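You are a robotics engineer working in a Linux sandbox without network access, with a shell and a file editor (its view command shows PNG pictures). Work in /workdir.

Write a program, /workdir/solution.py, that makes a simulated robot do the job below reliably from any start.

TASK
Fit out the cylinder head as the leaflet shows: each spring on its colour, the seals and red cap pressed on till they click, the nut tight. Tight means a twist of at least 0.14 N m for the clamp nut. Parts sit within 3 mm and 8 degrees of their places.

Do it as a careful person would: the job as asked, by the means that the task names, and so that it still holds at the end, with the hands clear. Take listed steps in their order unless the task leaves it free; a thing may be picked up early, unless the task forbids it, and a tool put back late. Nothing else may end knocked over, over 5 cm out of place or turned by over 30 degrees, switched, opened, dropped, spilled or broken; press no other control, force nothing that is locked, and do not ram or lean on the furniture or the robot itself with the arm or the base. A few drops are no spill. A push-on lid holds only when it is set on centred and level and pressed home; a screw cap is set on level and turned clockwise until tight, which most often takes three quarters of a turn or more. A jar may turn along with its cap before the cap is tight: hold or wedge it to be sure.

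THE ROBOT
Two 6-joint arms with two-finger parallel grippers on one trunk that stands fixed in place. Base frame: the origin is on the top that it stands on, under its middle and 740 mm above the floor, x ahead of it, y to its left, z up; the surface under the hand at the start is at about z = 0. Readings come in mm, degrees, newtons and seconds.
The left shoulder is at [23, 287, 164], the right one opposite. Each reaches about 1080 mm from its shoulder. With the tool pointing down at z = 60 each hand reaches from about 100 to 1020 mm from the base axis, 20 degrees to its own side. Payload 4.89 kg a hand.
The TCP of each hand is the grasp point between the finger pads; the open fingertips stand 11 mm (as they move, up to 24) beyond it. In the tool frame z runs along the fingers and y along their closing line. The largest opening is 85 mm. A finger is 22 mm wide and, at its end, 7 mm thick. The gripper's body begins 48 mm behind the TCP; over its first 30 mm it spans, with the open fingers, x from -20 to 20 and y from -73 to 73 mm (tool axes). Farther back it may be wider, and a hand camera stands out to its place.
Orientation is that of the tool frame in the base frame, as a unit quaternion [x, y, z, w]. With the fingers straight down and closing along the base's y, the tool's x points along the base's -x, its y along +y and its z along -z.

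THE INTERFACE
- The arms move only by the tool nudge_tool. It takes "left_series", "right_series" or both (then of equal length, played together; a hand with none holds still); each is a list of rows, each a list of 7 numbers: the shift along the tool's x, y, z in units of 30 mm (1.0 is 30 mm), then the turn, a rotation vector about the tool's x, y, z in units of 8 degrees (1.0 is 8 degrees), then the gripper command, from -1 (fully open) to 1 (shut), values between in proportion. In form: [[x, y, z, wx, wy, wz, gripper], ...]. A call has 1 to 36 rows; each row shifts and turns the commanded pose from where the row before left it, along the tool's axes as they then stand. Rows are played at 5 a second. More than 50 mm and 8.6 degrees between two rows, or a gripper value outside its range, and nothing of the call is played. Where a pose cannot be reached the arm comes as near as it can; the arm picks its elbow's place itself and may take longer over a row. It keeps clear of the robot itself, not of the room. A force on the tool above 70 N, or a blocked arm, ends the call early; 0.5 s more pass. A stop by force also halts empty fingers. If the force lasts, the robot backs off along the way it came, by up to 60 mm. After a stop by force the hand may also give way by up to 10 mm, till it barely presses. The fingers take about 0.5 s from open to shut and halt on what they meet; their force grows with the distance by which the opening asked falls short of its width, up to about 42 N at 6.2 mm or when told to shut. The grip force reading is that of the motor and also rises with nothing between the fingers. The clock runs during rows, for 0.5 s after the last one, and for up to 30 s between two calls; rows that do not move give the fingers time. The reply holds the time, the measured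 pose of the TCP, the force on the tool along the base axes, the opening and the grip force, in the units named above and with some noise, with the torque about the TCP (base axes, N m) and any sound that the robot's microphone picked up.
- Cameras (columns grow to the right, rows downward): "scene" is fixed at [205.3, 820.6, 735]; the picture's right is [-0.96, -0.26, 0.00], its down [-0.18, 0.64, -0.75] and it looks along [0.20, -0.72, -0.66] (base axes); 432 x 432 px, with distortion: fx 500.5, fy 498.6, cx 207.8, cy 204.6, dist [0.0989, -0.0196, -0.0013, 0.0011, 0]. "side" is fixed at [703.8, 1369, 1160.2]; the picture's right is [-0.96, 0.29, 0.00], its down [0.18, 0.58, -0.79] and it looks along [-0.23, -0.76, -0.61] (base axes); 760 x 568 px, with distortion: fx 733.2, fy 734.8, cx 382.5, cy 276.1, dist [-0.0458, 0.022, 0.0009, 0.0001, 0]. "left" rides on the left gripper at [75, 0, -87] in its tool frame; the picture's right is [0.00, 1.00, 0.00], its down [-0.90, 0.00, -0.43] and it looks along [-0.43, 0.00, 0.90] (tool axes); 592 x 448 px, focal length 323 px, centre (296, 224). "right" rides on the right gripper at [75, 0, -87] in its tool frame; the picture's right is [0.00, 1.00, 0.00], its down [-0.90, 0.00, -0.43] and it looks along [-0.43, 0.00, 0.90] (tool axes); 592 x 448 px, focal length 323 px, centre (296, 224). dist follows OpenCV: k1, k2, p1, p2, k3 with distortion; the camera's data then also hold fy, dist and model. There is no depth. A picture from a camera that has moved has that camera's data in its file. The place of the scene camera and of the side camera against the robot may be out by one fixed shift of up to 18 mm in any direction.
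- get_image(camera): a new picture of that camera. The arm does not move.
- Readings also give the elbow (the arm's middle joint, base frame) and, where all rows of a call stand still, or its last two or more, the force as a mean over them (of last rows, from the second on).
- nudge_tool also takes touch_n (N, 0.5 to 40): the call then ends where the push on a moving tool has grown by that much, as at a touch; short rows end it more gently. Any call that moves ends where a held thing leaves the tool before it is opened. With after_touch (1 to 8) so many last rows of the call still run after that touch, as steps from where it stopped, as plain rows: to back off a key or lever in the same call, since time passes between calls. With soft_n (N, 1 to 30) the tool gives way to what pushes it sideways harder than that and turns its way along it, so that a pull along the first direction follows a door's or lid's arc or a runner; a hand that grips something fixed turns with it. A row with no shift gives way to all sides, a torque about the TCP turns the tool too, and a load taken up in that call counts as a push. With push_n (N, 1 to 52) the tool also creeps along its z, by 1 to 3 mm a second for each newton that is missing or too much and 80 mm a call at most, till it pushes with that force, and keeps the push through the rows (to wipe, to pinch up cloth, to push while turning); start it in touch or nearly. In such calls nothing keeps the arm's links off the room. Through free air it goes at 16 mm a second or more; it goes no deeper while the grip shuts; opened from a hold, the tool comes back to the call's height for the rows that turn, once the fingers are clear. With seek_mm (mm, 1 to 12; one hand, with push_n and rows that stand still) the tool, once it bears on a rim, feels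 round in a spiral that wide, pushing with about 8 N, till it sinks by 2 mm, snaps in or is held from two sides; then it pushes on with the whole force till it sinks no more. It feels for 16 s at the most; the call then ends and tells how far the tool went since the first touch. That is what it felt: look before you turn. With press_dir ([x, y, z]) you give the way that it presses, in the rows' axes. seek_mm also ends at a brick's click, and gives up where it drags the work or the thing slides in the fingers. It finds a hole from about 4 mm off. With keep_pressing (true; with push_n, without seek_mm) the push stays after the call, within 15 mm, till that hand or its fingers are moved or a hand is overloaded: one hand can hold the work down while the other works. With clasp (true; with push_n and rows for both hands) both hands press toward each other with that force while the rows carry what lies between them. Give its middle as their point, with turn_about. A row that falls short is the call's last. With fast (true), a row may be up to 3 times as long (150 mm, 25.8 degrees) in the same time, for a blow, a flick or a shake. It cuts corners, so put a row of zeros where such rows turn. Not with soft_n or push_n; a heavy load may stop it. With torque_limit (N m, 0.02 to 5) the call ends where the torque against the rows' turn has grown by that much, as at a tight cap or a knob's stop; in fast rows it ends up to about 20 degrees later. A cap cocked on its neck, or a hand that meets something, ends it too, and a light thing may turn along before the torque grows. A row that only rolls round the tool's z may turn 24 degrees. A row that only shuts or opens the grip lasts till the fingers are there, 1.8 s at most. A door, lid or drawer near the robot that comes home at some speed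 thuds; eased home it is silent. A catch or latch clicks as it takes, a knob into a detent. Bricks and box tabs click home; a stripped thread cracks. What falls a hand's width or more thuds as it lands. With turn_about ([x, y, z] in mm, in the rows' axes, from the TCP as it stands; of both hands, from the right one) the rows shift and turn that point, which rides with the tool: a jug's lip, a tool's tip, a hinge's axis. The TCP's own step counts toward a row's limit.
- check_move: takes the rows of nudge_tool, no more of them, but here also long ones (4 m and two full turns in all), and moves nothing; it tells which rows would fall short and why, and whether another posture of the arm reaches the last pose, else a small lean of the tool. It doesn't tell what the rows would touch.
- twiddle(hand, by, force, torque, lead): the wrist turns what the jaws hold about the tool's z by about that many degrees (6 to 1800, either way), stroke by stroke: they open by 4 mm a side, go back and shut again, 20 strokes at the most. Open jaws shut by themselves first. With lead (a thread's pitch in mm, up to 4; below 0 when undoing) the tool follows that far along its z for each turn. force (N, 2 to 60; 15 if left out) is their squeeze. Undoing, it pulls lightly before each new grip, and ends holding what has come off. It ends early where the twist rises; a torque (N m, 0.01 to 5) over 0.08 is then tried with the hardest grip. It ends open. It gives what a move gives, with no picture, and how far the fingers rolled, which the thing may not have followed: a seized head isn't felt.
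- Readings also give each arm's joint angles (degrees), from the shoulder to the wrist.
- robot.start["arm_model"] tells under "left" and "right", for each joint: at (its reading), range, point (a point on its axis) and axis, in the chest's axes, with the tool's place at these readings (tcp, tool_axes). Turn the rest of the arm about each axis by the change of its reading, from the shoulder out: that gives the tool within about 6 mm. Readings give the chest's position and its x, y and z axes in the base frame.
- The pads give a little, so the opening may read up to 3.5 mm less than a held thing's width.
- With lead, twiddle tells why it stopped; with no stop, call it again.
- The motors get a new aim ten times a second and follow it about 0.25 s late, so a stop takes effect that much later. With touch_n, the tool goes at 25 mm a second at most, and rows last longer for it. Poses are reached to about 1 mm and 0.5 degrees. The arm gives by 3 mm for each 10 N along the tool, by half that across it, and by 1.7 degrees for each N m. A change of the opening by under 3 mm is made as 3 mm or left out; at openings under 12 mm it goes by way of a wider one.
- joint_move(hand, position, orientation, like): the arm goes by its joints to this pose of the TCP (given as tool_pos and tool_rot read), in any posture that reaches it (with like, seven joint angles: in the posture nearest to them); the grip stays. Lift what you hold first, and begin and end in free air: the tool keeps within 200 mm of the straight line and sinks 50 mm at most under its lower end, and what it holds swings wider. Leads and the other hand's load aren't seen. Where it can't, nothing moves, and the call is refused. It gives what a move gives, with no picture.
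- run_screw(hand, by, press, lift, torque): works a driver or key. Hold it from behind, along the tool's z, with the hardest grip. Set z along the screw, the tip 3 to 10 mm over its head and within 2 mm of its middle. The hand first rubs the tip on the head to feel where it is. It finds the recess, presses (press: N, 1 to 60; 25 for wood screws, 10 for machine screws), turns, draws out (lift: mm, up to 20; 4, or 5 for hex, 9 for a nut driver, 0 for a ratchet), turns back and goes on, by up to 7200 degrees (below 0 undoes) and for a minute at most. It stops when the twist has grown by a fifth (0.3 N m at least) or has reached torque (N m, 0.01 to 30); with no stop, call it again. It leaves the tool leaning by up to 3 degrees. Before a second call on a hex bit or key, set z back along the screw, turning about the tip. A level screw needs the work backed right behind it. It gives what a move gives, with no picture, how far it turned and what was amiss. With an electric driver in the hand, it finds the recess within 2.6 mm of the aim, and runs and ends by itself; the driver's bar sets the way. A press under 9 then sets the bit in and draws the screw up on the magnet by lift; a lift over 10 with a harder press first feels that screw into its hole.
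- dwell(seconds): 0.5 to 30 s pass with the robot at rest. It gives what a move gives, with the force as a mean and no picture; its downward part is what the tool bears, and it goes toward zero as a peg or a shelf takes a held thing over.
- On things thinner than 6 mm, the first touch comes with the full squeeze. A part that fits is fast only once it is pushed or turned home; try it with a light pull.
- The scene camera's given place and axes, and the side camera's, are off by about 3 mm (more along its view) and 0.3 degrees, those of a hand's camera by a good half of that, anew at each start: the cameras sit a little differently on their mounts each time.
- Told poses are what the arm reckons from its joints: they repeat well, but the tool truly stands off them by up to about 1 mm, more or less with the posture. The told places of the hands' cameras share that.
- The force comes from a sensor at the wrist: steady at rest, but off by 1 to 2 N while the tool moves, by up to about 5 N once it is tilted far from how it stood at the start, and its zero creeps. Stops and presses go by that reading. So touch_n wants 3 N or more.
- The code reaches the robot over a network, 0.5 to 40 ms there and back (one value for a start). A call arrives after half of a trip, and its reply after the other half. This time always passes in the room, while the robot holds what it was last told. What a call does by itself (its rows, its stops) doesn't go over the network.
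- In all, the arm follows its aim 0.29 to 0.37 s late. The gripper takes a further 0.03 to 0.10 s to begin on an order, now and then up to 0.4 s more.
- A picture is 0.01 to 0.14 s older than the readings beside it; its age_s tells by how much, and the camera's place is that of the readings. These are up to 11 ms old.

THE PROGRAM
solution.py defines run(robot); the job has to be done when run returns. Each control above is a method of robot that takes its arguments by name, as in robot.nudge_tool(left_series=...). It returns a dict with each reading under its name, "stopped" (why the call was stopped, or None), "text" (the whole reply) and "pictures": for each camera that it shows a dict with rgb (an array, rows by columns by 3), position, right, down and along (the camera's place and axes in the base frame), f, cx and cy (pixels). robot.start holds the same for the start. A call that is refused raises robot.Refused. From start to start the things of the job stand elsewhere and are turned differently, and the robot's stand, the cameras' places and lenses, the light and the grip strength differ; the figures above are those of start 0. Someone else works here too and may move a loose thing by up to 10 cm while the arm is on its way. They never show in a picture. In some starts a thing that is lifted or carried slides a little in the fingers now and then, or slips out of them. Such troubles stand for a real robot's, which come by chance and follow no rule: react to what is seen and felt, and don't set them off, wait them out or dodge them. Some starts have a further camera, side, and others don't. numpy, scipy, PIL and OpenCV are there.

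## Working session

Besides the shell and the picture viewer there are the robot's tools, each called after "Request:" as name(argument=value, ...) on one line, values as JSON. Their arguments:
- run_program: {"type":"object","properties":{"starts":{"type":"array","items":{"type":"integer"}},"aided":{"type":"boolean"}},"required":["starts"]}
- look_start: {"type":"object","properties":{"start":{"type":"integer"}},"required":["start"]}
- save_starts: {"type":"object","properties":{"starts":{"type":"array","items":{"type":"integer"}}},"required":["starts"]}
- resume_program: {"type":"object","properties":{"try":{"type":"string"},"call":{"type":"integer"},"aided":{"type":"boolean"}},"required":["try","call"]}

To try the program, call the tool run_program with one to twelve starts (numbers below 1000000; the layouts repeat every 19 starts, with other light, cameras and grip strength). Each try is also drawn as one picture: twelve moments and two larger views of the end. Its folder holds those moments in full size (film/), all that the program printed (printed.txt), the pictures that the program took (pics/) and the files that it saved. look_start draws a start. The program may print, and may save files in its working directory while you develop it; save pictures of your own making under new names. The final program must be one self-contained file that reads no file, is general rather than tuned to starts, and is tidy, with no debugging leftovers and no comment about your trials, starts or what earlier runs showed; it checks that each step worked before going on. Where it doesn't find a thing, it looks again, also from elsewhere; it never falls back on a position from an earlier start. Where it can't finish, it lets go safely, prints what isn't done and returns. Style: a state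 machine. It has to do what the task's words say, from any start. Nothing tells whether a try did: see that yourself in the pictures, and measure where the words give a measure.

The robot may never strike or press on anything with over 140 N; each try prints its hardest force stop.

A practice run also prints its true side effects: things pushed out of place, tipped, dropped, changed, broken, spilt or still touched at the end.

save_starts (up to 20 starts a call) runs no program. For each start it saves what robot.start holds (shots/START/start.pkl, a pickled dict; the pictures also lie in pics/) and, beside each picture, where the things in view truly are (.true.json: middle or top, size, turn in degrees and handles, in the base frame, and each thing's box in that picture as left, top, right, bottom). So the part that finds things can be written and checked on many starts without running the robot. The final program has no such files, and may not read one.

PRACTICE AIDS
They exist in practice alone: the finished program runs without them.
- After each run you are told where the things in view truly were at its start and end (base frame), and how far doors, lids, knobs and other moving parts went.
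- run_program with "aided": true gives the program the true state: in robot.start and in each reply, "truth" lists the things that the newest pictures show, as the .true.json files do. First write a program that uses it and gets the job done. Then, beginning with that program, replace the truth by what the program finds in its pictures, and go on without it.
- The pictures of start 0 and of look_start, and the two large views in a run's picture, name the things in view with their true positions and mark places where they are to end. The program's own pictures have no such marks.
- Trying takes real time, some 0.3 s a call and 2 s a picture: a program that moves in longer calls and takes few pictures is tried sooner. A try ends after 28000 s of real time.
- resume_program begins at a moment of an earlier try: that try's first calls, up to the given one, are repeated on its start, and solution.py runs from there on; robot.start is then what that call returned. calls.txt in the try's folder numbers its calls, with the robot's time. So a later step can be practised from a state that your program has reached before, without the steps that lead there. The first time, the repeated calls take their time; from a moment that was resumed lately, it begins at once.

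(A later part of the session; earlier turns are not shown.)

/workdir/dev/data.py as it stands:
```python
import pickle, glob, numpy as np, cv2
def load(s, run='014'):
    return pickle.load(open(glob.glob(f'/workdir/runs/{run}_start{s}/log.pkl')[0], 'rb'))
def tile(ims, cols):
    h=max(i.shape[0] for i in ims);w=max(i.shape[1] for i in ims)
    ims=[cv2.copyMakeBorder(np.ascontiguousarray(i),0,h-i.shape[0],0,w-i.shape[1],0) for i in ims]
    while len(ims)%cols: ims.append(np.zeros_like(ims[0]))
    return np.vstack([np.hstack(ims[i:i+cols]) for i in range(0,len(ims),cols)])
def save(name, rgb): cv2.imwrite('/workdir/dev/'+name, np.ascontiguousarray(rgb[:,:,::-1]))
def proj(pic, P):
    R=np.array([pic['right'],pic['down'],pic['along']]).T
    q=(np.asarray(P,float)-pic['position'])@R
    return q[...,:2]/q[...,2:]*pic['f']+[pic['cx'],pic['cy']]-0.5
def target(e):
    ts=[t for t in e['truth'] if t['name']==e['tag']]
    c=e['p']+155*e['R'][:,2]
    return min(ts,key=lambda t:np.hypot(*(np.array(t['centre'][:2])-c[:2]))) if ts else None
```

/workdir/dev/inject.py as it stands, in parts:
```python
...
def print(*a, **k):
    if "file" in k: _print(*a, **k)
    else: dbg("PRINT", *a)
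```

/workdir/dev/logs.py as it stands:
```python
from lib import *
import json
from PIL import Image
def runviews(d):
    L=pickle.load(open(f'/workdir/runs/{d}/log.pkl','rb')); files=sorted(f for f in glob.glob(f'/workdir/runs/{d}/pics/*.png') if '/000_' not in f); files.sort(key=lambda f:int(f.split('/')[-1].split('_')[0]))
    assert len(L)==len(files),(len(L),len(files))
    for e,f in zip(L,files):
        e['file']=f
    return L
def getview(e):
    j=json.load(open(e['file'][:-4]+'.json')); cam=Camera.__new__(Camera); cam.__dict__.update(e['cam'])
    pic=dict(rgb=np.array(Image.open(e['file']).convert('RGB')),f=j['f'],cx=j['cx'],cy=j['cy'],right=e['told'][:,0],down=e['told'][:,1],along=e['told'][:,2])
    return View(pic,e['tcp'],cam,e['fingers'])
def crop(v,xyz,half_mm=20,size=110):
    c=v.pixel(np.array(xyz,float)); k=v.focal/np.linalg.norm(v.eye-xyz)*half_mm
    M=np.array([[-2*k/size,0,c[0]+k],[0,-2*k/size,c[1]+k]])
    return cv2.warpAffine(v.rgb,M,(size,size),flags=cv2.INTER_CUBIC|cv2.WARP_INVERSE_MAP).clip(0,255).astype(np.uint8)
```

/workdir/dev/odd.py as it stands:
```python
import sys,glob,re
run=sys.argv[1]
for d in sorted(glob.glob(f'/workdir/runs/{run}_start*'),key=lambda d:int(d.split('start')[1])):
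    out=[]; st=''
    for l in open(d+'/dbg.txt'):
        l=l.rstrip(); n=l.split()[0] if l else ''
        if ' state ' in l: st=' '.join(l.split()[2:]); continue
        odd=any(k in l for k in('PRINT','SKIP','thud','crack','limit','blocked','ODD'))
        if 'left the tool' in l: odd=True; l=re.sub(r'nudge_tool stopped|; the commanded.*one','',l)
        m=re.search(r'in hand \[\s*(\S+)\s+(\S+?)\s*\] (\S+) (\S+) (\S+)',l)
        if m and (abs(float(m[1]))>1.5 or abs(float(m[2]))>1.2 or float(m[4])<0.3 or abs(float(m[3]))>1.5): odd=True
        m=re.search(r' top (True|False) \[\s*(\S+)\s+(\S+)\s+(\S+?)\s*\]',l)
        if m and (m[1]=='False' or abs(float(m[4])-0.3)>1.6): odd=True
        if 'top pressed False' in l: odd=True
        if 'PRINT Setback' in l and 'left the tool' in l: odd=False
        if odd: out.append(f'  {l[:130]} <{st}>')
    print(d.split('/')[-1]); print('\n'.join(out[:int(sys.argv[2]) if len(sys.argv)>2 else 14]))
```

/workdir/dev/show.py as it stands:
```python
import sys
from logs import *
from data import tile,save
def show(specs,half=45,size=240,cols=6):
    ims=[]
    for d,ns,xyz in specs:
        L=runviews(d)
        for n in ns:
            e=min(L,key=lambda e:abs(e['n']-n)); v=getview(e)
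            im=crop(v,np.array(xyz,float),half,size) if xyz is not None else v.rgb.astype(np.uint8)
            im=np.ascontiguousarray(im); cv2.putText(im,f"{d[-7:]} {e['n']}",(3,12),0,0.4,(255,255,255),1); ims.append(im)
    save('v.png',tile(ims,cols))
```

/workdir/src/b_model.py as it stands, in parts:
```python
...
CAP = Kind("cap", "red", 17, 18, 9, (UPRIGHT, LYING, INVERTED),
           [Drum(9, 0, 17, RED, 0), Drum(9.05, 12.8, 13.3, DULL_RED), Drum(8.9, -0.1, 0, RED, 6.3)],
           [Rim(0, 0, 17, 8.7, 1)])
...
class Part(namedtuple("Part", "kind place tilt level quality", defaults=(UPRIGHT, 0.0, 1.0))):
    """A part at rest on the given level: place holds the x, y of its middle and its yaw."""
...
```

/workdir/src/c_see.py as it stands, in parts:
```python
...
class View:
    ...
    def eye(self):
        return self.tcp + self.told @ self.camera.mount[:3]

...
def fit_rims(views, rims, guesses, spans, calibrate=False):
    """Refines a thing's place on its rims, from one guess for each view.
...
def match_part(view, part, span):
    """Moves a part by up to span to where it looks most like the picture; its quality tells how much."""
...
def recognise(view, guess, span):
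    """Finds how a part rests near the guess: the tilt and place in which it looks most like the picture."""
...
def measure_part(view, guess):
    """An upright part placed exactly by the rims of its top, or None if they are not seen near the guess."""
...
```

Request:
run_program(starts=[19,20,21,22,23,24,25,26,27,28])

```text
start 19: the program ran to its end; ended at 1256 s after 836 calls; force stops 0; side effects: none; picture: runs/032_start19/film.png
truly, at the start (base frame, mm): inlet spring middle [229.0, -37.0, 22.0], turned -68.0 degrees; valve retainer middle [476.0, 170.0, 6.0], turned -164.0 degrees; inlet spring middle [445.0, 452.0, 22.0], turned -93.0 degrees; valve retainer middle [199.0, 127.0, 6.0], turned 91.0 degrees; exhaust spring middle [244.0, 260.0, 22.0], turned 145.0 degrees; valve retainer middle [223.0, 75.0, 6.0], turned 156.0 degrees; exhaust spring middle [277.0, 405.0, 22.0], turned -110.0 degrees; valve retainer middle [366.0, 279.0, 6.0], turned 25.0 degrees; pencil injector middle [450.0, -190.0, 76.0], turned -90.0 degrees; injector clamp middle [305.0, -195.0, 5.0], turned -149.0 degrees; stem seal middle [488.0, -276.0, 8.0], turned -37.0 degrees; stem seal middle [157.0, -75.0, 8.0], turned 38.0 degrees; stem seal middle [226.0, -400.0, 8.0], turned 121.0 degrees; stem seal middle [404.0, -392.0, 8.0], turned -156.0 degrees; clamp nut middle [543.0, -127.0, 7.0], turned 173.0 degrees; injector cap middle [467.0, -120.0, 9.0], turned 103.0 degrees
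truly, at the end (base frame, mm): inlet spring middle [402.0, 34.0, 82.0], turned -99.0 degrees; valve retainer middle [338.0, -36.0, 104.0], turned 176.0 degrees; inlet spring middle [338.0, 34.0, 82.0], turned -124.0 degrees; valve retainer middle [338.0, 34.0, 104.0], turned 133.0 degrees; exhaust spring middle [338.0, -36.0, 82.0], turned 159.0 degrees; valve retainer middle [402.0, -36.0, 104.0], turned -166.0 degrees; exhaust spring middle [402.0, -36.0, 82.0], turned -147.0 degrees; valve retainer middle [402.0, 34.0, 104.0], turned 33.0 degrees; pencil injector middle [370.0, -1.0, 82.0], turned -108.0 degrees; injector clamp middle [339.0, -1.0, 115.0], turned -90.0 degrees; stem seal middle [402.0, -36.0, 77.0], turned -40.0 degrees; stem seal middle [338.0, -36.0, 77.0], turned -16.0 degrees; stem seal middle [402.0, 34.0, 77.0], turned 163.0 degrees; stem seal middle [338.0, 34.0, 77.0], turned -154.0 degrees; clamp nut middle [308.0, -1.0, 127.0], turned 138.0 degrees; injector cap middle [370.0, -1.0, 151.0], turned -23.0 degrees
Setback: the fingers did not close on the seal
Setback: stopped in row 11 (right hand): the held thing left the tool

start 20: the program ran to its end; ended at 1199 s after 812 calls; force stops 0; side effects: none; picture: runs/032_start20/film.png
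truly, at the start (base frame, mm): inlet spring middle [68.0, -87.0, 22.0], turned -49.0 degrees; valve retainer middle [186.0, -25.0, 6.0], turned 9.0 degrees; inlet spring middle [284.0, 328.0, 22.0], turned -132.0 degrees; valve retainer middle [316.0, 461.0, 6.0], turned -84.0 degrees; exhaust spring middle [243.0, 107.0, 22.0], turned -65.0 degrees; valve retainer middle [451.0, 320.0, 6.0], turned -35.0 degrees; exhaust spring middle [101.0, 177.0, 22.0], turned -11.0 degrees; valve retainer middle [292.0, 177.0, 6.0], turned -38.0 degrees; pencil injector middle [400.0, -240.0, 76.0], turned -90.0 degrees; injector clamp middle [528.0, -160.0, 5.0], turned -82.0 degrees; stem seal middle [463.0, -411.0, 8.0], turned 151.0 degrees; stem seal middle [409.0, -473.0, 8.0], turned 40.0 degrees; stem seal middle [290.0, -167.0, 8.0], turned -177.0 degrees; stem seal middle [293.0, -278.0, 8.0], turned 146.0 degrees; clamp nut middle [245.0, -434.0, 7.0], turned 45.0 degrees; injector cap middle [248.0, -391.0, 9.0], turned -176.0 degrees
truly, at the end (base frame, mm): inlet spring middle [288.0, -15.0, 82.0], turned -124.0 degrees; valve retainer middle [288.0, -15.0, 104.0], turned 26.0 degrees; inlet spring middle [352.0, -16.0, 82.0], turned -135.0 degrees; valve retainer middle [352.0, -85.0, 104.0], turned -126.0 degrees; exhaust spring middle [352.0, -85.0, 82.0], turned -28.0 degrees; valve retainer middle [288.0, -86.0, 104.0], turned -37.0 degrees; exhaust spring middle [288.0, -86.0, 82.0], turned 44.0 degrees; valve retainer middle [352.0, -16.0, 104.0], turned -15.0 degrees; pencil injector middle [320.0, -50.0, 82.0], turned -91.0 degrees; injector clamp middle [289.0, -50.0, 115.0], turned -90.0 degrees; stem seal middle [352.0, -85.0, 77.0], turned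 176.0 degrees; stem seal middle [288.0, -85.0, 77.0], turned 75.0 degrees; stem seal middle [288.0, -15.0, 77.0], turned 165.0 degrees; stem seal middle [352.0, -15.0, 77.0], turned -178.0 degrees; clamp nut middle [258.0, -50.0, 127.0], turned 78.0 degrees; injector cap middle [320.0, -50.0, 151.0], turned -161.0 degrees
Setback: the fingers did not close on the seal

start 21: the program ran to its end; ended at 1207 s after 817 calls; force stops 0; side effects: none; picture: runs/032_start21/film.png
truly, at the start (base frame, mm): inlet spring middle [253.0, 203.0, 22.0], turned 101.0 degrees; valve retainer middle [345.0, 182.0, 6.0], turned -170.0 degrees; inlet spring middle [160.0, 8.0, 22.0], turned -176.0 degrees; valve retainer middle [281.0, 397.0, 6.0], turned -115.0 degrees; exhaust spring middle [324.0, 116.0, 22.0], turned 10.0 degrees; valve retainer middle [144.0, 76.0, 6.0], turned 137.0 degrees; exhaust spring middle [345.0, 274.0, 22.0], turned -31.0 degrees; valve retainer middle [139.0, 220.0, 6.0], turned -77.0 degrees; pencil injector middle [400.0, -240.0, 76.0], turned -90.0 degrees; injector clamp middle [440.0, -453.0, 5.0], turned -178.0 degrees; stem seal middle [253.0, -234.0, 8.0], turned 104.0 degrees; stem seal middle [290.0, -175.0, 8.0], turned -140.0 degrees; stem seal middle [567.0, -192.0, 8.0], turned 142.0 degrees; stem seal middle [275.0, -326.0, 8.0], turned -106.0 degrees; clamp nut middle [347.0, -288.0, 7.0], turned -88.0 degrees; injector cap middle [110.0, -168.0, 9.0], turned -158.0 degrees
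truly, at the end (base frame, mm): inlet spring middle [287.0, -16.0, 82.0], turned 134.0 degrees; valve retainer middle [288.0, -85.0, 104.0], turned -149.0 degrees; inlet spring middle [352.0, -15.0, 82.0], turned -114.0 degrees; valve retainer middle [352.0, -86.0, 104.0], turned -142.0 degrees; exhaust spring middle [352.0, -85.0, 82.0], turned 45.0 degrees; valve retainer middle [288.0, -16.0, 104.0], turned -171.0 degrees; exhaust spring middle [288.0, -85.0, 82.0], turned -26.0 degrees; valve retainer middle [352.0, -15.0, 104.0], turned -48.0 degrees; pencil injector middle [320.0, -50.0, 82.0], turned -91.0 degrees; injector clamp middle [290.0, -50.0, 115.0], turned -90.0 degrees; stem seal middle [288.0, -15.0, 77.0], turned 88.0 degrees; stem seal middle [352.0, -15.0, 77.0], turned 139.0 degrees; stem seal middle [288.0, -85.0, 77.0], turned 127.0 degrees; stem seal middle [352.0, -85.0, 77.0], turned -105.0 degrees; clamp nut middle [258.0, -50.0, 127.0], turned -103.0 degrees; injector cap middle [319.0, -50.0, 152.0], turned 152.0 degrees
Setback: the fingers did not close on the blue spring

start 22: the program ran to its end; ended at 1379 s after 938 calls; force stops 0; side effects: none; picture: runs/032_start22/film.png
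truly, at the start (base frame, mm): inlet spring middle [423.0, 134.0, 22.0], turned 144.0 degrees; valve retainer middle [558.0, -94.0, 6.0], turned 141.0 degrees; inlet spring middle [178.0, 1.0, 22.0], turned 134.0 degrees; valve retainer middle [417.0, 389.0, 6.0], turned -69.0 degrees; exhaust spring middle [532.0, 284.0, 22.0], turned 168.0 degrees; valve retainer middle [236.0, 362.0, 6.0], turned -87.0 degrees; exhaust spring middle [192.0, 193.0, 22.0], turned -177.0 degrees; valve retainer middle [490.0, 187.0, 6.0], turned 22.0 degrees; pencil injector middle [450.0, -190.0, 76.0], turned -90.0 degrees; injector clamp middle [234.0, -372.0, 5.0], turned 51.0 degrees; stem seal middle [237.0, -110.0, 8.0], turned -96.0 degrees; stem seal middle [279.0, -143.0, 8.0], turned 97.0 degrees; stem seal middle [548.0, 29.0, 8.0], turned -2.0 degrees; stem seal middle [482.0, -58.0, 8.0], turned -163.0 degrees; clamp nut middle [402.0, -270.0, 7.0], turned -4.0 degrees; injector cap middle [501.0, -102.0, 9.0], turned -1.0 degrees
truly, at the end (base frame, mm): inlet spring middle [402.0, 35.0, 82.0], turned -135.0 degrees; valve retainer middle [402.0, 35.0, 104.0], turned 114.0 degrees; inlet spring middle [338.0, 35.0, 82.0], turned -31.0 degrees; valve retainer middle [338.0, -35.0, 104.0], turned -93.0 degrees; exhaust spring middle [337.0, -35.0, 82.0], turned -164.0 degrees; valve retainer middle [338.0, 35.0, 104.0], turned -76.0 degrees; exhaust spring middle [402.0, -35.0, 82.0], turned -146.0 degrees; valve retainer middle [401.0, -35.0, 104.0], turned 39.0 degrees; pencil injector middle [370.0, 0.0, 82.0], turned -106.0 degrees; injector clamp middle [339.0, 0.0, 115.0], turned -90.0 degrees; stem seal middle [402.0, -36.0, 77.0], turned -135.0 degrees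; stem seal middle [338.0, -35.0, 77.0], turned 60.0 degrees; stem seal middle [338.0, 35.0, 77.0], turned 22.0 degrees; stem seal middle [402.0, 34.0, 77.0], turned 27.0 degrees; clamp nut middle [308.0, 0.0, 127.0], turned -40.0 degrees; injector cap middle [370.0, 0.0, 151.0], turned -1.0 degrees
Setback: stopped in row 8 (left hand): the held thing left the tool
Setback: stopped in row 7 (left hand): the held thing left the tool
Setback: stopped in row 7 (left hand): the held thing left the tool

start 23: the program ran to its end; ended at 1189 s after 974 calls; force stops 0; side effects: none; picture: runs/032_start23/film.png
truly, at the start (base frame, mm): inlet spring middle [281.0, 176.0, 22.0], turned 134.0 degrees; valve retainer middle [505.0, -51.0, 6.0], turned 48.0 degrees; inlet spring middle [497.0, 169.0, 22.0], turned 140.0 degrees; valve retainer middle [467.0, 30.0, 6.0], turned 169.0 degrees; exhaust spring middle [358.0, 286.0, 22.0], turned -71.0 degrees; valve retainer middle [394.0, 128.0, 6.0], turned -152.0 degrees; exhaust spring middle [529.0, 345.0, 22.0], turned 77.0 degrees; valve retainer middle [285.0, 241.0, 6.0], turned 52.0 degrees; pencil injector middle [450.0, -290.0, 76.0], turned -90.0 degrees; injector clamp middle [162.0, -57.0, 5.0], turned -73.0 degrees; stem seal middle [402.0, -232.0, 8.0], turned -105.0 degrees; stem seal middle [328.0, -398.0, 8.0], turned -135.0 degrees; stem seal middle [190.0, -261.0, 8.0], turned 96.0 degrees; stem seal middle [563.0, -311.0, 8.0], turned 20.0 degrees; clamp nut middle [507.0, -262.0, 7.0], turned 165.0 degrees; injector cap middle [137.0, -186.0, 9.0], turned 56.0 degrees
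truly, at the end (base frame, mm): inlet spring middle [402.0, -65.0, 82.0], turned 151.0 degrees; valve retainer middle [338.0, -135.0, 104.0], turned -122.0 degrees; inlet spring middle [338.0, -65.0, 82.0], turned 152.0 degrees; valve retainer middle [403.0, -135.0, 104.0], turned -94.0 degrees; exhaust spring middle [402.0, -135.0, 82.0], turned -74.0 degrees; valve retainer middle [339.0, -65.0, 104.0], turned -128.0 degrees; exhaust spring middle [338.0, -135.0, 82.0], turned 66.0 degrees; valve retainer middle [402.0, -65.0, 104.0], turned 63.0 degrees; pencil injector middle [370.0, -100.0, 82.0], turned -90.0 degrees; injector clamp middle [340.0, -100.0, 115.0], turned -90.0 degrees; stem seal middle [402.0, -65.0, 77.0], turned 179.0 degrees; stem seal middle [338.0, -135.0, 77.0], turned -105.0 degrees; stem seal middle [402.0, -135.0, 77.0], turned 38.0 degrees; stem seal middle [338.0, -65.0, 77.0], turned -7.0 degrees; clamp nut middle [308.0, -100.0, 127.0], turned 139.0 degrees; injector cap middle [370.0, -100.0, 151.0], turned 8.0 degrees
Setback: the fingers did not close on the seal

start 24: the program ran to its end; ended at 1299 s after 838 calls; force stops 0; side effects: none; picture: runs/032_start24/film.png
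truly, at the start (base frame, mm): inlet spring middle [308.0, 405.0, 22.0], turned -31.0 degrees; valve retainer middle [182.0, 343.0, 6.0], turned -66.0 degrees; inlet spring middle [330.0, 106.0, 22.0], turned 74.0 degrees; valve retainer middle [451.0, -47.0, 6.0], turned 115.0 degrees; exhaust spring middle [289.0, 267.0, 22.0], turned 91.0 degrees; valve retainer middle [464.0, 41.0, 6.0], turned 66.0 degrees; exhaust spring middle [456.0, 191.0, 22.0], turned 64.0 degrees; valve retainer middle [435.0, 363.0, 6.0], turned -123.0 degrees; pencil injector middle [400.0, -240.0, 76.0], turned -90.0 degrees; injector clamp middle [173.0, 36.0, 5.0], turned 173.0 degrees; stem seal middle [219.0, 76.0, 8.0], turned 119.0 degrees; stem seal middle [171.0, -219.0, 8.0], turned -149.0 degrees; stem seal middle [110.0, -287.0, 8.0], turned -69.0 degrees; stem seal middle [191.0, -375.0, 8.0], turned 116.0 degrees; clamp nut middle [294.0, -318.0, 7.0], turned -100.0 degrees; injector cap middle [253.0, -292.0, 9.0], turned 18.0 degrees
truly, at the end (base frame, mm): inlet spring middle [288.0, -15.0, 82.0], turned -64.0 degrees; valve retainer middle [288.0, -85.0, 104.0], turned -55.0 degrees; inlet spring middle [352.0, -15.0, 82.0], turned 125.0 degrees; valve retainer middle [288.0, -15.0, 104.0], turned -55.0 degrees; exhaust spring middle [352.0, -85.0, 82.0], turned 96.0 degrees; valve retainer middle [353.0, -85.0, 104.0], turned 87.0 degrees; exhaust spring middle [288.0, -85.0, 82.0], turned 72.0 degrees; valve retainer middle [352.0, -15.0, 104.0], turned -140.0 degrees; pencil injector middle [320.0, -50.0, 82.0], turned -91.0 degrees; injector clamp middle [290.0, -50.0, 115.0], turned -90.0 degrees; stem seal middle [288.0, -85.0, 77.0], turned 143.0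 degrees; stem seal middle [352.0, -15.0, 77.0], turned -139.0 degrees; stem seal middle [288.0, -15.0, 77.0], turned -51.0 degrees; stem seal middle [352.0, -85.0, 77.0], turned 142.0 degrees; clamp nut middle [258.0, -50.0, 127.0], turned -100.0 degrees; injector cap middle [320.0, -50.0, 151.0], turned 40.0 degrees

start 25: the program ran to its end; ended at 1228 s after 882 calls; force stops 0; side effects: none; picture: runs/032_start25/film.png
truly, at the start (base frame, mm): inlet spring middle [522.0, 37.0, 22.0], turned 14.0 degrees; valve retainer middle [311.0, 228.0, 6.0], turned 178.0 degrees; inlet spring middle [352.0, 63.0, 22.0], turned -118.0 degrees; valve retainer middle [484.0, 126.0, 6.0], turned -116.0 degrees; exhaust spring middle [486.0, 226.0, 22.0], turned -68.0 degrees; valve retainer middle [403.0, 154.0, 6.0], turned 27.0 degrees; exhaust spring middle [417.0, 39.0, 22.0], turned -78.0 degrees; valve retainer middle [244.0, 177.0, 6.0], turned 141.0 degrees; pencil injector middle [450.0, -290.0, 76.0], turned -90.0 degrees; injector clamp middle [272.0, -311.0, 5.0], turned 68.0 degrees; stem seal middle [256.0, -427.0, 8.0], turned 134.0 degrees; stem seal middle [311.0, -244.0, 8.0], turned -147.0 degrees; stem seal middle [517.0, -18.0, 8.0], turned -42.0 degrees; stem seal middle [376.0, -347.0, 8.0], turned -47.0 degrees; clamp nut middle [476.0, -231.0, 7.0], turned 104.0 degrees; injector cap middle [408.0, -265.0, 9.0], turned 34.0 degrees
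truly, at the end (base frame, mm): inlet spring middle [402.0, -65.0, 82.0], turned 42.0 degrees; valve retainer middle [402.0, -135.0, 104.0], turned -165.0 degrees; inlet spring middle [338.0, -65.0, 82.0], turned -87.0 degrees; valve retainer middle [403.0, -65.0, 104.0], turned -103.0 degrees; exhaust spring middle [338.0, -135.0, 82.0], turned -16.0 degrees; valve retainer middle [338.0, -65.0, 104.0], turned 42.0 degrees; exhaust spring middle [402.0, -135.0, 82.0], turned 7.0 degrees; valve retainer middle [338.0, -135.0, 104.0], turned 164.0 degrees; pencil injector middle [370.0, -100.0, 82.0], turned -94.0 degrees; injector clamp middle [340.0, -100.0, 115.0], turned -90.0 degrees; stem seal middle [338.0, -135.0, 77.0], turned 159.0 degrees; stem seal middle [402.0, -135.0, 77.0], turned -96.0 degrees; stem seal middle [338.0, -65.0, 77.0], turned -39.0 degrees; clamp nut middle [308.0, -100.0, 127.0], turned 17.0 degrees; injector cap middle [370.0, -100.0, 151.0], turned 50.0 degrees
Setback: the fingers did not close on the seal
Setback: stopped in row 14 (left hand): the held thing left the tool

start 26: the program ran to its end; ended at 1178 s after 812 calls; force stops 0; side effects: none; picture: runs/032_start26/film.png
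truly, at the start (base frame, mm): inlet spring middle [244.0, 302.0, 22.0], turned 40.0 degrees; valve retainer middle [264.0, -144.0, 6.0], turned -27.0 degrees; inlet spring middle [346.0, 371.0, 22.0], turned 118.0 degrees; valve retainer middle [347.0, 437.0, 6.0], turned -48.0 degrees; exhaust spring middle [373.0, 145.0, 22.0], turned -111.0 degrees; valve retainer middle [371.0, 288.0, 6.0], turned 100.0 degrees; exhaust spring middle [301.0, 197.0, 22.0], turned -146.0 degrees; valve retainer middle [499.0, 230.0, 6.0], turned -141.0 degrees; pencil injector middle [450.0, -190.0, 76.0], turned -90.0 degrees; injector clamp middle [573.0, -130.0, 5.0], turned -165.0 degrees; stem seal middle [277.0, -245.0, 8.0], turned 76.0 degrees; stem seal middle [155.0, -370.0, 8.0], turned -57.0 degrees; stem seal middle [487.0, -369.0, 8.0], turned -113.0 degrees; stem seal middle [357.0, -199.0, 8.0], turned -55.0 degrees; clamp nut middle [337.0, -270.0, 7.0], turned -3.0 degrees; injector cap middle [400.0, -132.0, 9.0], turned 36.0 degrees
truly, at the end (base frame, mm): inlet spring middle [338.0, 35.0, 82.0], turned 16.0 degrees; valve retainer middle [402.0, 34.0, 104.0], turned -62.0 degrees; inlet spring middle [402.0, 35.0, 82.0], turned 96.0 degrees; valve retainer middle [402.0, -35.0, 104.0], turned -84.0 degrees; exhaust spring middle [402.0, -35.0, 82.0], turned -46.0 degrees; valve retainer middle [338.0, 35.0, 104.0], turned 106.0 degrees; exhaust spring middle [338.0, -35.0, 82.0], turned -135.0 degrees; valve retainer middle [338.0, -36.0, 104.0], turned -127.0 degrees; pencil injector middle [370.0, 0.0, 82.0], turned -107.0 degrees; injector clamp middle [340.0, 0.0, 115.0], turned -90.0 degrees; stem seal middle [402.0, 35.0, 77.0], turned 63.0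 degrees; stem seal middle [338.0, -35.0, 77.0], turned -39.0 degrees; stem seal middle [402.0, -35.0, 77.0], turned -92.0 degrees; stem seal middle [338.0, 35.0, 77.0], turned -58.0 degrees; clamp nut middle [308.0, 0.0, 127.0], turned -40.0 degrees; injector cap middle [370.0, 0.0, 151.0], turned -56.0 degrees
Setback: the fingers did not close on the seal

start 27: the program ran to its end; ended at 1136 s after 756 calls; force stops 0; side effects: none; picture: runs/032_start27/film.png
truly, at the start (base frame, mm): inlet spring middle [305.0, 416.0, 22.0], turned 169.0 degrees; valve retainer middle [185.0, -121.0, 6.0], turned 41.0 degrees; inlet spring middle [167.0, 222.0, 22.0], turned 70.0 degrees; valve retainer middle [462.0, 370.0, 6.0], turned 142.0 degrees; exhaust spring middle [403.0, 191.0, 22.0], turned -169.0 degrees; valve retainer middle [320.0, 177.0, 6.0], turned -165.0 degrees; exhaust spring middle [279.0, 270.0, 22.0], turned 175.0 degrees; valve retainer middle [387.0, 247.0, 6.0], turned 163.0 degrees; pencil injector middle [450.0, -140.0, 76.0], turned -90.0 degrees; injector clamp middle [546.0, -152.0, 5.0], turned -102.0 degrees; stem seal middle [442.0, -208.0, 8.0], turned -176.0 degrees; stem seal middle [315.0, -113.0, 8.0], turned 120.0 degrees; stem seal middle [358.0, -302.0, 8.0], turned 103.0 degrees; stem seal middle [227.0, -304.0, 8.0], turned -13.0 degrees; clamp nut middle [261.0, -173.0, 7.0], turned 90.0 degrees; injector cap middle [448.0, -375.0, 9.0], turned -175.0 degrees
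truly, at the end (base frame, mm): inlet spring middle [401.0, 85.0, 82.0], turned 136.0 degrees; valve retainer middle [402.0, 15.0, 104.0], turned -8.0 degrees; inlet spring middle [337.0, 85.0, 82.0], turned 115.0 degrees; valve retainer middle [338.0, 15.0, 104.0], turned 134.0 degrees; exhaust spring middle [338.0, 15.0, 82.0], turned -96.0 degrees; valve retainer middle [338.0, 85.0, 104.0], turned -83.0 degrees; exhaust spring middle [402.0, 15.0, 82.0], turned -173.0 degrees; valve retainer middle [401.0, 85.0, 104.0], turned 168.0 degrees; pencil injector middle [370.0, 50.0, 82.0], turned -105.0 degrees; injector clamp middle [340.0, 51.0, 115.0], turned -90.0 degrees; stem seal middle [338.0, 85.0, 77.0], turned -146.0 degrees; stem seal middle [402.0, 85.0, 77.0], turned 71.0 degrees; stem seal middle [402.0, 15.0, 77.0], turned 100.0 degrees; stem seal middle [338.0, 15.0, 77.0], turned -6.0 degrees; clamp nut middle [308.0, 50.0, 127.0], turned 78.0 degrees; injector cap middle [370.0, 50.0, 151.0], turned -166.0 degrees

start 28: the program ran to its end; ended at 1291 s after 1005 calls; force stops 0; side effects: none; picture: runs/032_start28/film.png
truly, at the start (base frame, mm): inlet spring middle [488.0, -231.0, 22.0], turned -22.0 degrees; valve retainer middle [533.0, 254.0, 6.0], turned 125.0 degrees; inlet spring middle [280.0, 65.0, 22.0], turned -7.0 degrees; valve retainer middle [514.0, -161.0, 6.0], turned -105.0 degrees; exhaust spring middle [238.0, 192.0, 22.0], turned 21.0 degrees; valve retainer middle [328.0, 136.0, 6.0], turned 30.0 degrees; exhaust spring middle [210.0, 308.0, 22.0], turned -115.0 degrees; valve retainer middle [467.0, 170.0, 6.0], turned 114.0 degrees; pencil injector middle [450.0, -290.0, 76.0], turned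 -90.0 degrees; injector clamp middle [519.0, -2.0, 5.0], turned -22.0 degrees; stem seal middle [297.0, -439.0, 8.0], turned 36.0 degrees; stem seal middle [509.0, -308.0, 8.0], turned -86.0 degrees; stem seal middle [194.0, -175.0, 8.0], turned -180.0 degrees; stem seal middle [545.0, -330.0, 8.0], turned -80.0 degrees; clamp nut middle [480.0, -390.0, 7.0], turned -141.0 degrees; injector cap middle [223.0, -83.0, 9.0], turned 51.0 degrees
truly, at the end (base frame, mm): inlet spring middle [401.0, -66.0, 82.0], turned -38.0 degrees; valve retainer middle [401.0, -136.0, 104.0], turned 124.0 degrees; inlet spring middle [337.0, -67.0, 82.0], turned 33.0 degrees; valve retainer middle [402.0, -66.0, 104.0], turned 96.0 degrees; exhaust spring middle [338.0, -137.0, 82.0], turned 46.0 degrees; valve retainer middle [337.0, -67.0, 104.0], turned 65.0 degrees; exhaust spring middle [401.0, -136.0, 82.0], turned -105.0 degrees; valve retainer middle [337.0, -137.0, 104.0], turned 136.0 degrees; pencil injector middle [369.0, -101.0, 82.0], turned -88.0 degrees; injector clamp middle [339.0, -101.0, 115.0], turned -90.0 degrees; stem seal middle [337.0, -66.0, 77.0], turned 48.0 degrees; stem seal middle [402.0, -136.0, 77.0], turned -111.0 degrees; stem seal middle [401.0, -66.0, 77.0], turned 145.0 degrees; stem seal middle [338.0, -136.0, 77.0], turned -69.0 degrees; clamp nut middle [307.0, -102.0, 127.0], turned -159.0 degrees; injector cap middle [369.0, -101.0, 151.0], turned 34.0 degrees
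Setback: the fingers did not close on the seal
Setback: stopped in row 6 (left hand): the held thing left the tool
```

```bash
cd /workdir; python dev/brief.py 032 300; python dev/odd.py 032 | cut -c1-200; ls pics start0/pics runs | head -60
```

```text
032_start19 DONE put_d <146 pick: the fingers did not close on the seal> searc 
  169 SLIP carry searc put_d
032_start20 DONE <75 pick: the fingers did not close on the seal> searc put_d r90/0.56 r90/0.57 put_d
032_start21 DONE put_d <306 pick: the fingers did not close on the blue spring> searc put_d
032_start22 DONE 
  302 SLIP carry searc r90/0.78 put_d 
  438 SLIP pick searc r90/0.83 put_d 
  490 SLIP pick searc r90/0.8 put_d
032_start23 DONE <156 pick: the fingers did not close on the seal> searc put_d r90/0.61 put_d
032_start24 DONE put_d r90/0.57 put_d
032_start25 DONE put_d <246 pick: the fingers did not close on the seal> searc put_d 
  451 SLIP carry searc r90/0.84 put_d
032_start26 DONE <74 pick: the fingers did not close on the seal> searc put_d
032_start27 DONE put_d
032_start28 DONE put_d <315 pick: the fingers did not close on the seal> searc put_d 
  529 SLIP pick searc put_d
032_start19
  146 PRINT Setback: the fingers did not close on the seal <pick seal>
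  169    stopped:  in row 11 (right hand): the held thing left the tool [430.5, 520.4, 340.7] [468.5, -175.1, 215.0] <carry seal>
  169    heard: thud, thud <carry seal>
032_start20
  75 PRINT Setback: the fingers did not close on the seal <pick seal>
032_start21
  306 PRINT Setback: the fingers did not close on the blue spring <pick blue spring>
032_start22
  302    stopped:  in row 8 (left hand): the held thing left the tool [215.2, 4.3, 215.0] [430.1, -519.8, 340.2] <carry blue spring>
  302    heard: thud <carry blue spring>
  438    stopped:  in row 7 (left hand): the held thing left the tool [532.1, 284.2, 110.5] [430.3, -520.0, 339.8] <pick yellow spring>
  490    stopped:  in row 7 (left hand): the held thing left the tool [504.7, 465.6, 110.2] [430.3, -520.0, 339.8] <pick yellow spring>
032_start23
  156 PRINT Setback: the fingers did not close on the seal <pick seal>
032_start24

032_start25
  246 PRINT Setback: the fingers did not close on the seal <pick seal>
  451    stopped:  in row 14 (left hand): the held thing left the tool [419.4, -24.8, 177.7] [431.4, -519.1, 340.0] <carry yellow spring>
  451    heard: thud <carry yellow spring>
032_start26
  74 PRINT Setback: the fingers did not close on the seal <pick seal>
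032_start27

032_start28
  315 PRINT Setback: the fingers did not close on the seal <pick seal>
  529    stopped:  in row 6 (left hand): the held thing left the tool [237.7, 192.4, 99.0] [430.0, -519.9, 340.2] <pick yellow spring>
pics:

runs:
002_start1
003_start0
004_start0
005_start0
006_start0
007_start0
008_start0
009_start0
010_start0
011_start0
012_start0
013_start0
014_start1
014_start10
014_start2
014_start3
014_start4
014_start5
014_start6
014_start7
014_start8
014_start9
015_start0
016_start0
017_start0
017_start1
018_start0
018_start2
018_start3
019_start10
019_start11
019_start12
019_start13
019_start4
019_start5
019_start6
019_start7
019_start8
019_start9
020_start6
021_start11
022_start3
022_start7
023_start11
023_start14
023_start15
023_start16
023_start17
023_start18
023_start5
024_start0
024_start10
024_start12
024_start13
024_start3
024_start4
024_start6
```

View /workdir/runs/032_start28/film.png

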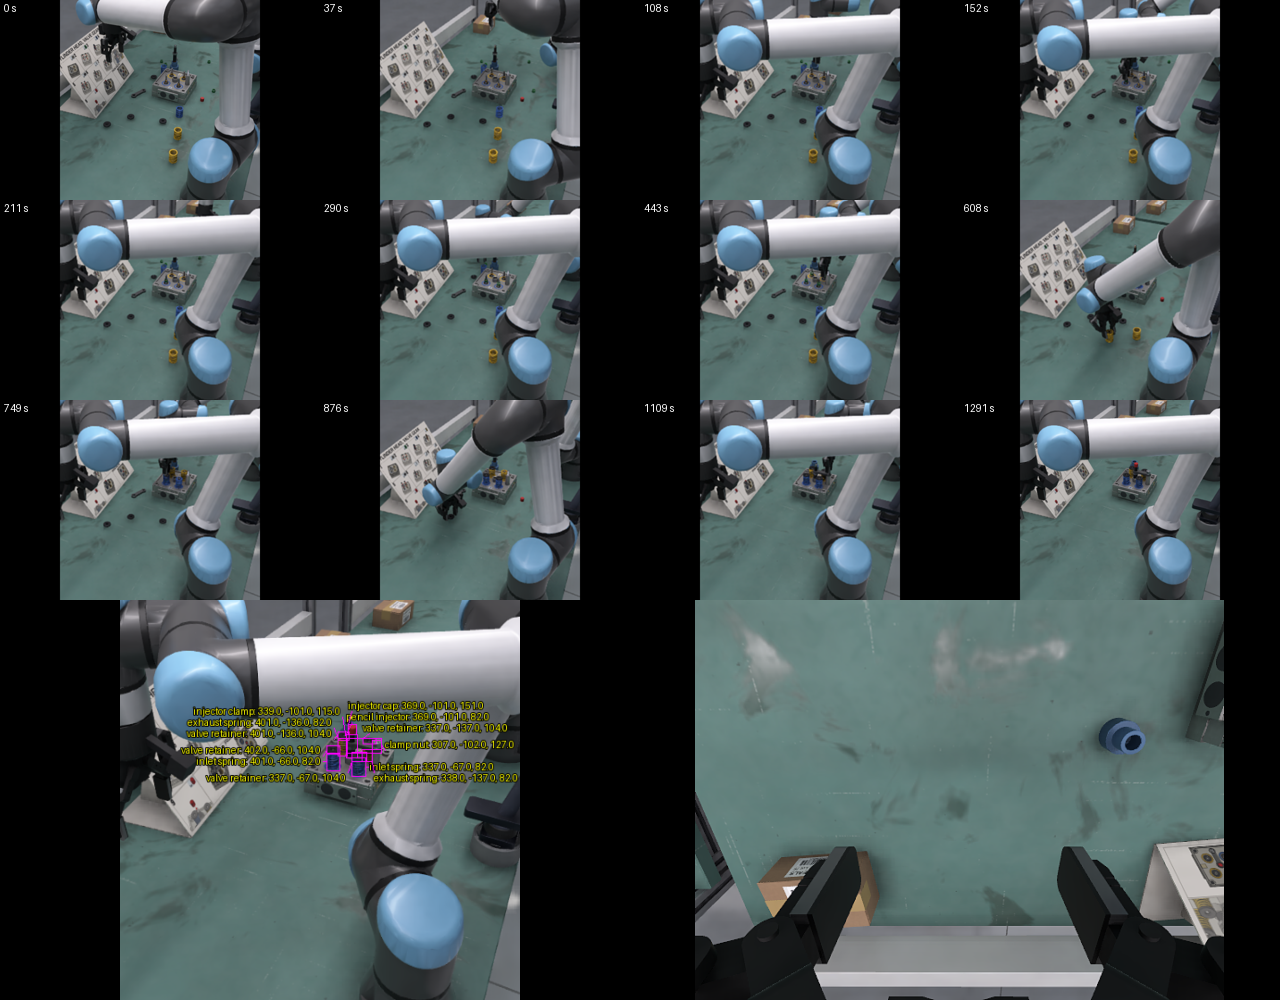

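```bash
cd /workdir; for s in 20 23 24; do echo == $s; grep -n -B4 -A3 "recognised 90" runs/032_start$s/dbg.txt | grep -v "state \(choose\|inspect\)" | sed 's/np.float64//g; s/Grasp(at=array//' | cut -c1-170; done; for s in 19 20 21 23 25 26 27 28; do echo == $s; grep -B3 "state put_down" runs/032_start$s/dbg.txt | grep plan | sed 's/np.float64//g; s/Grasp(at=array//' | cut -c1-170; done
```

```text
== 20
258-729 top True [-0.45 -0.26 -0.2 ] 13.3
261-733 plan cap [ 248.39 -391.67  100.55] 0 ([ 253.34, -392.06,   27.63,  355.55,  -15.  ]), width=18, opening=(32.0), swing=0)
262:736 recognised 90 [ 248.81 -392.04  450.05] 0.56
263-737 plan cap [ 248.81 -392.04  450.05] 90 ([ 248.8 , -377.8 ,   22.88,  450.05,  -55.  ]), width=18, opening=(32.0), swing=80)
264-740 recognised 0 [ 249.36 -391.49  450.05] 0.9
265-743 plan cap [ 249.21 -390.96  450.05] 0 ([ 254.  , -392.24,   27.63,  705.05,  -15.  ]), width=18, opening=(32.0), swing=0)
266:746 recognised 90 [ 248.54 -391.92  450.05] 0.57
267-747 plan cap [ 248.54 -391.92  450.05] 90 ([ 248.53, -377.68,   22.88,  450.05,  -55.  ]), width=18, opening=(32.0), swing=80)
268-750 recognised 0 [ 249.49 -391.31  450.05] 0.89
269-753 plan cap [ 249.4  -390.86  450.05] 0 ([ 254.2 , -392.14,   27.63,  705.05,  -15.  ]), width=18, opening=(32.0), swing=0)
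== 23
263-709 top True [ 0.59  0.53 -0.2 ] 13.3
266-768 plan cap [ 137.21 -185.92  112.91] 0 ([ 141.13, -182.87,   27.63,  397.91,  -15.  ]), width=18, opening=(32.0), swing=0)
267:771 recognised 90 [ 136.99 -186.57  448.91] 0.61
268-772 plan cap [ 136.99 -186.57  448.91] 90 ([ 137.15, -178.24,   26.57,  628.91,   25.  ]), width=18, opening=(32.00000000000002), swing=-80)
269-775 recognised 0 [ 136.79 -185.79  448.91] 0.9
270-836 plan cap [ 136.92 -185.8   448.91] 0 ([ 140.5 , -182.36,   27.63,  763.91,  -15.  ]), width=18, opening=(32.0), swing=0)
271:839 recognised 90 [ 137.22 -186.41  498.41] 0.61
272-840 plan cap [ 137.22 -186.41  498.41] 90 ([ 130.99, -180.88,   26.57,  678.41,   25.  ]), width=18, opening=(32.0), swing=-80)
273-843 recognised 0 [ 136.91 -186.07  498.41] 0.9
274-904 plan cap [ 136.03 -185.29  498.41] 0 ([ 140.17, -182.56,   27.63,  753.41,  -15.  ]), width=18, opening=(32.0), swing=0)
== 24
274-752 top True [ 0.14 -0.05 -0.3 ] 13.1
277-754 plan cap [ 252.46 -292.06   90.65] 0 ([ 257.43, -292.01,   27.63,  360.65,  -15.  ]), width=18, opening=(32.0), swing=0)
278:757 recognised 90 [ 252.61 -292.84   96.65] 0.57
279-758 plan cap [ 252.61 -292.84   96.65] 90 ([ 251.65, -284.56,   26.57,  276.65,   25.  ]), width=18, opening=(32.0), swing=-80)
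280-761 recognised 0 [ 252.5  -291.9    96.65] 0.9
281-762 plan cap [ 252.37 -290.67   96.65] 0 ([ 257.29, -291.39,   27.63,  351.65,  -15.  ]), width=18, opening=(32.0), swing=0)
282:765 recognised 90 [ 252.53 -292.73  443.15] 0.57
283-766 plan cap [ 252.53 -292.73  443.15] 90 ([ 253.53, -284.46,   26.57,  623.15,   25.  ]), width=18, opening=(32.00000000000004), swing=-80)
284-769 recognised 0 [ 252.43 -292.04  443.15] 0.89
285-770 plan cap [ 252.51 -291.77  443.15] 0 ([ 257.44, -292.36,   27.63,  713.15,  -15.  ]), width=18, opening=(32.0), swing=0)
== 19
66 plan seal [ 226.65 -400.29 -160.63] 0 ([ 231.1 , -401.13,   26.61,  -10.63,  -25.  ]), width=17, opening=(31.0), swing=0)
230 plan seal [ 478.9  -211.26 -140.81] 0 ([ 487.44, -217.41,   26.61,  144.19,   25.  ]), width=17, opening=(31.0), swing=0)
412 plan yellow spring [ 277.71  405.27 -172.28] 0 ([281.5 , 408.2 ,  44.9 ,  37.72, -15.  ]), width=31, opening=(45.0), swing=0)
== 20
658 plan nut [ 244.4  -434.67   14.68] 0 ([ 247.14, -445.11,   24.91,  284.68,  -45.  ]), width=17, opening=(31.0), swing=0)
753 plan cap [ 249.4  -390.86  450.05] 0 ([ 254.2 , -392.14,   27.63,  705.05,  -15.  ]), width=18, opening=(32.0), swing=0)
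== 21
140 plan seal [ 276.17 -326.9   142.71] 0 ([ 280.45, -327.45,   26.25,  352.71,  -15.  ]), width=17, opening=(31.0), swing=0)
440 plan retainer [138.91 219.88  93.58] 0 ([143.19, 217.76,  25.84, 333.58, -15.  ]), width=31.5, opening=(45.5), swing=0)
545 plan retainer [281.25 397.    88.14] 0 ([285.46, 399.25,  25.84, 388.14, -15.  ]), width=31.5, opening=(45.5), swing=0)
== 23
170 plan seal [ 217.6  -305.79  121.82] 0 ([ 221.73, -304.54,   26.25,  376.82,  -15.  ]), width=17, opening=(31.0), swing=0)
904 plan cap [ 136.03 -185.29  498.41] 0 ([ 140.17, -182.56,   27.63,  753.41,  -15.  ]), width=18, opening=(32.0), swing=0)
== 25
203 plan seal [ 256.72 -426.96  168.71] 0 ([ 260.59, -428.88,   26.25,  333.71,  -15.  ]), width=17, opening=(31.0), swing=0)
256 plan seal [ 268.25 -456.57 -172.83] 0 ([ 270.86, -460.02,   26.25,  -52.83,  -15.  ]), width=17, opening=(31.0), swing=0)
461 plan yellow spring [452.42  72.31  77.31] 90 ([455.24,  84.83,  32.39, 257.31,  25.  ]), width=31, opening=(45.00000000000001), swing=-80)
729 plan clamp [ 272.   -310.96  158.35] 0 ([ 276.  , -312.55,   26.23,  338.35,  -15.  ]), width=17.5, opening=(31.50000000000002), swing=0)
== 26
210 plan seal [ 155.95 -369.88   73.6 ] 0 ([ 161.99, -366.59,   26.16,  388.6 ,  -35.  ]), width=17, opening=(31.0), swing=0)
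326 plan blue spring [244.06 302.17  95.68] 0 ([248.83, 302.65,  44.9 , 365.68, -15.  ]), width=31, opening=(45.0), swing=0)
== 27
168 plan seal [ 227.5 -303.8   84.9] 0 ([ 231.81, -304.18,   26.25,  354.9 ,  -15.  ]), width=17, opening=(31.0), swing=0)
277 plan blue spring [167.55 222.32 119.49] 0 ([171.68, 219.88,  44.9 , 329.49, -15.  ]), width=31, opening=(45.0), swing=0)
== 28
231 plan seal [ 297.33 -439.05 -135.11] 0 ([ 300.38, -442.11,   26.25,  -45.11,  -15.  ]), width=17, opening=(31.0), swing=0)
325 plan seal [ 509.49 -307.78  105.54] 0 ([ 516.37, -307.72,   26.16,  360.54,  -35.  ]), width=17, opening=(31.0), swing=0)
557 plan yellow spring [210.46 307.86  64.85] 0 ([214.8 , 305.83,  44.9 , 334.85, -15.  ]), width=31, opening=(45.0), swing=0)
```

```bash
cd /workdir/dev; python - <<'E'
from show import *
show([('032_start20',[736,740,746],(248.8,-391.5,8)),('032_start23',[771,775,839],(137,-186,8)),('032_start24',[757,761,765],(252.5,-292,8))],25,200,6)
for d,ns,xy in [('032_start20',[736,740,746],(248.8,-391.5)),('032_start23',[771,775,839],(137,-186)),('032_start24',[757,761,765],(252.5,-292))]:
    L=runviews(d)
    for n in ns:
        e=min(L,key=lambda e:abs(e['n']-n)); v=getview(e)
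        g=Part(CAP,np.r_[xy,0.])
        print(d,n,v.eye.round(),[round(match_part(v,match_part(v,g._replace(tilt=t),8),2).quality,2) for t in (0,180)],round(recognise(v,g,8).quality,2), measure_part(v,g) is not None, fit_rims([v],CAP.top_rims,[g.place],(2.5,1.5,1)))
E
```

```text
032_start20 736 [ 242. -391.  278.] [0.43, 0.39] 0.58 True (array([ 248.44, -391.1 ,    0.  ]), np.float64(1.0))
032_start20 740 [ 250. -226.  222.] [0.9, 0.71] 0.9 True (array([ 249.19, -390.94,    0.  ]), np.float64(1.0))
032_start20 746 [ 244. -390.  278.] [0.42, 0.41] 0.57 True (array([ 248.56, -391.51,    0.  ]), np.float64(0.9722222222222222))
032_start23 771 [ 132. -191.  277.] [0.51, 0.39] 0.6 True (array([ 137.06, -185.8 ,    0.  ]), np.float64(0.9444444444444444))
032_start23 775 [142.  -8. 210.] [0.9, 0.72] 0.9 True (array([ 136.9 , -185.82,    0.  ]), np.float64(0.9166666666666666))
032_start23 839 [ 132. -190.  278.] [0.53, 0.4] 0.62 True (array([ 136.91, -185.9 ,    0.  ]), np.float64(0.9444444444444444))
032_start24 757 [ 243. -294.  280.] [0.46, 0.43] 0.57 True (array([ 252.64, -291.82,    0.  ]), np.float64(1.0))
032_start24 761 [ 230. -113.  212.] [0.9, 0.73] 0.9 True (array([ 252.4 , -290.65,    0.  ]), np.float64(0.8055555555555556))
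032_start24 765 [ 244. -291.  279.] [0.45, 0.43] 0.59 True (array([ 252.62, -291.66,    0.  ]), np.float64(1.0))
```

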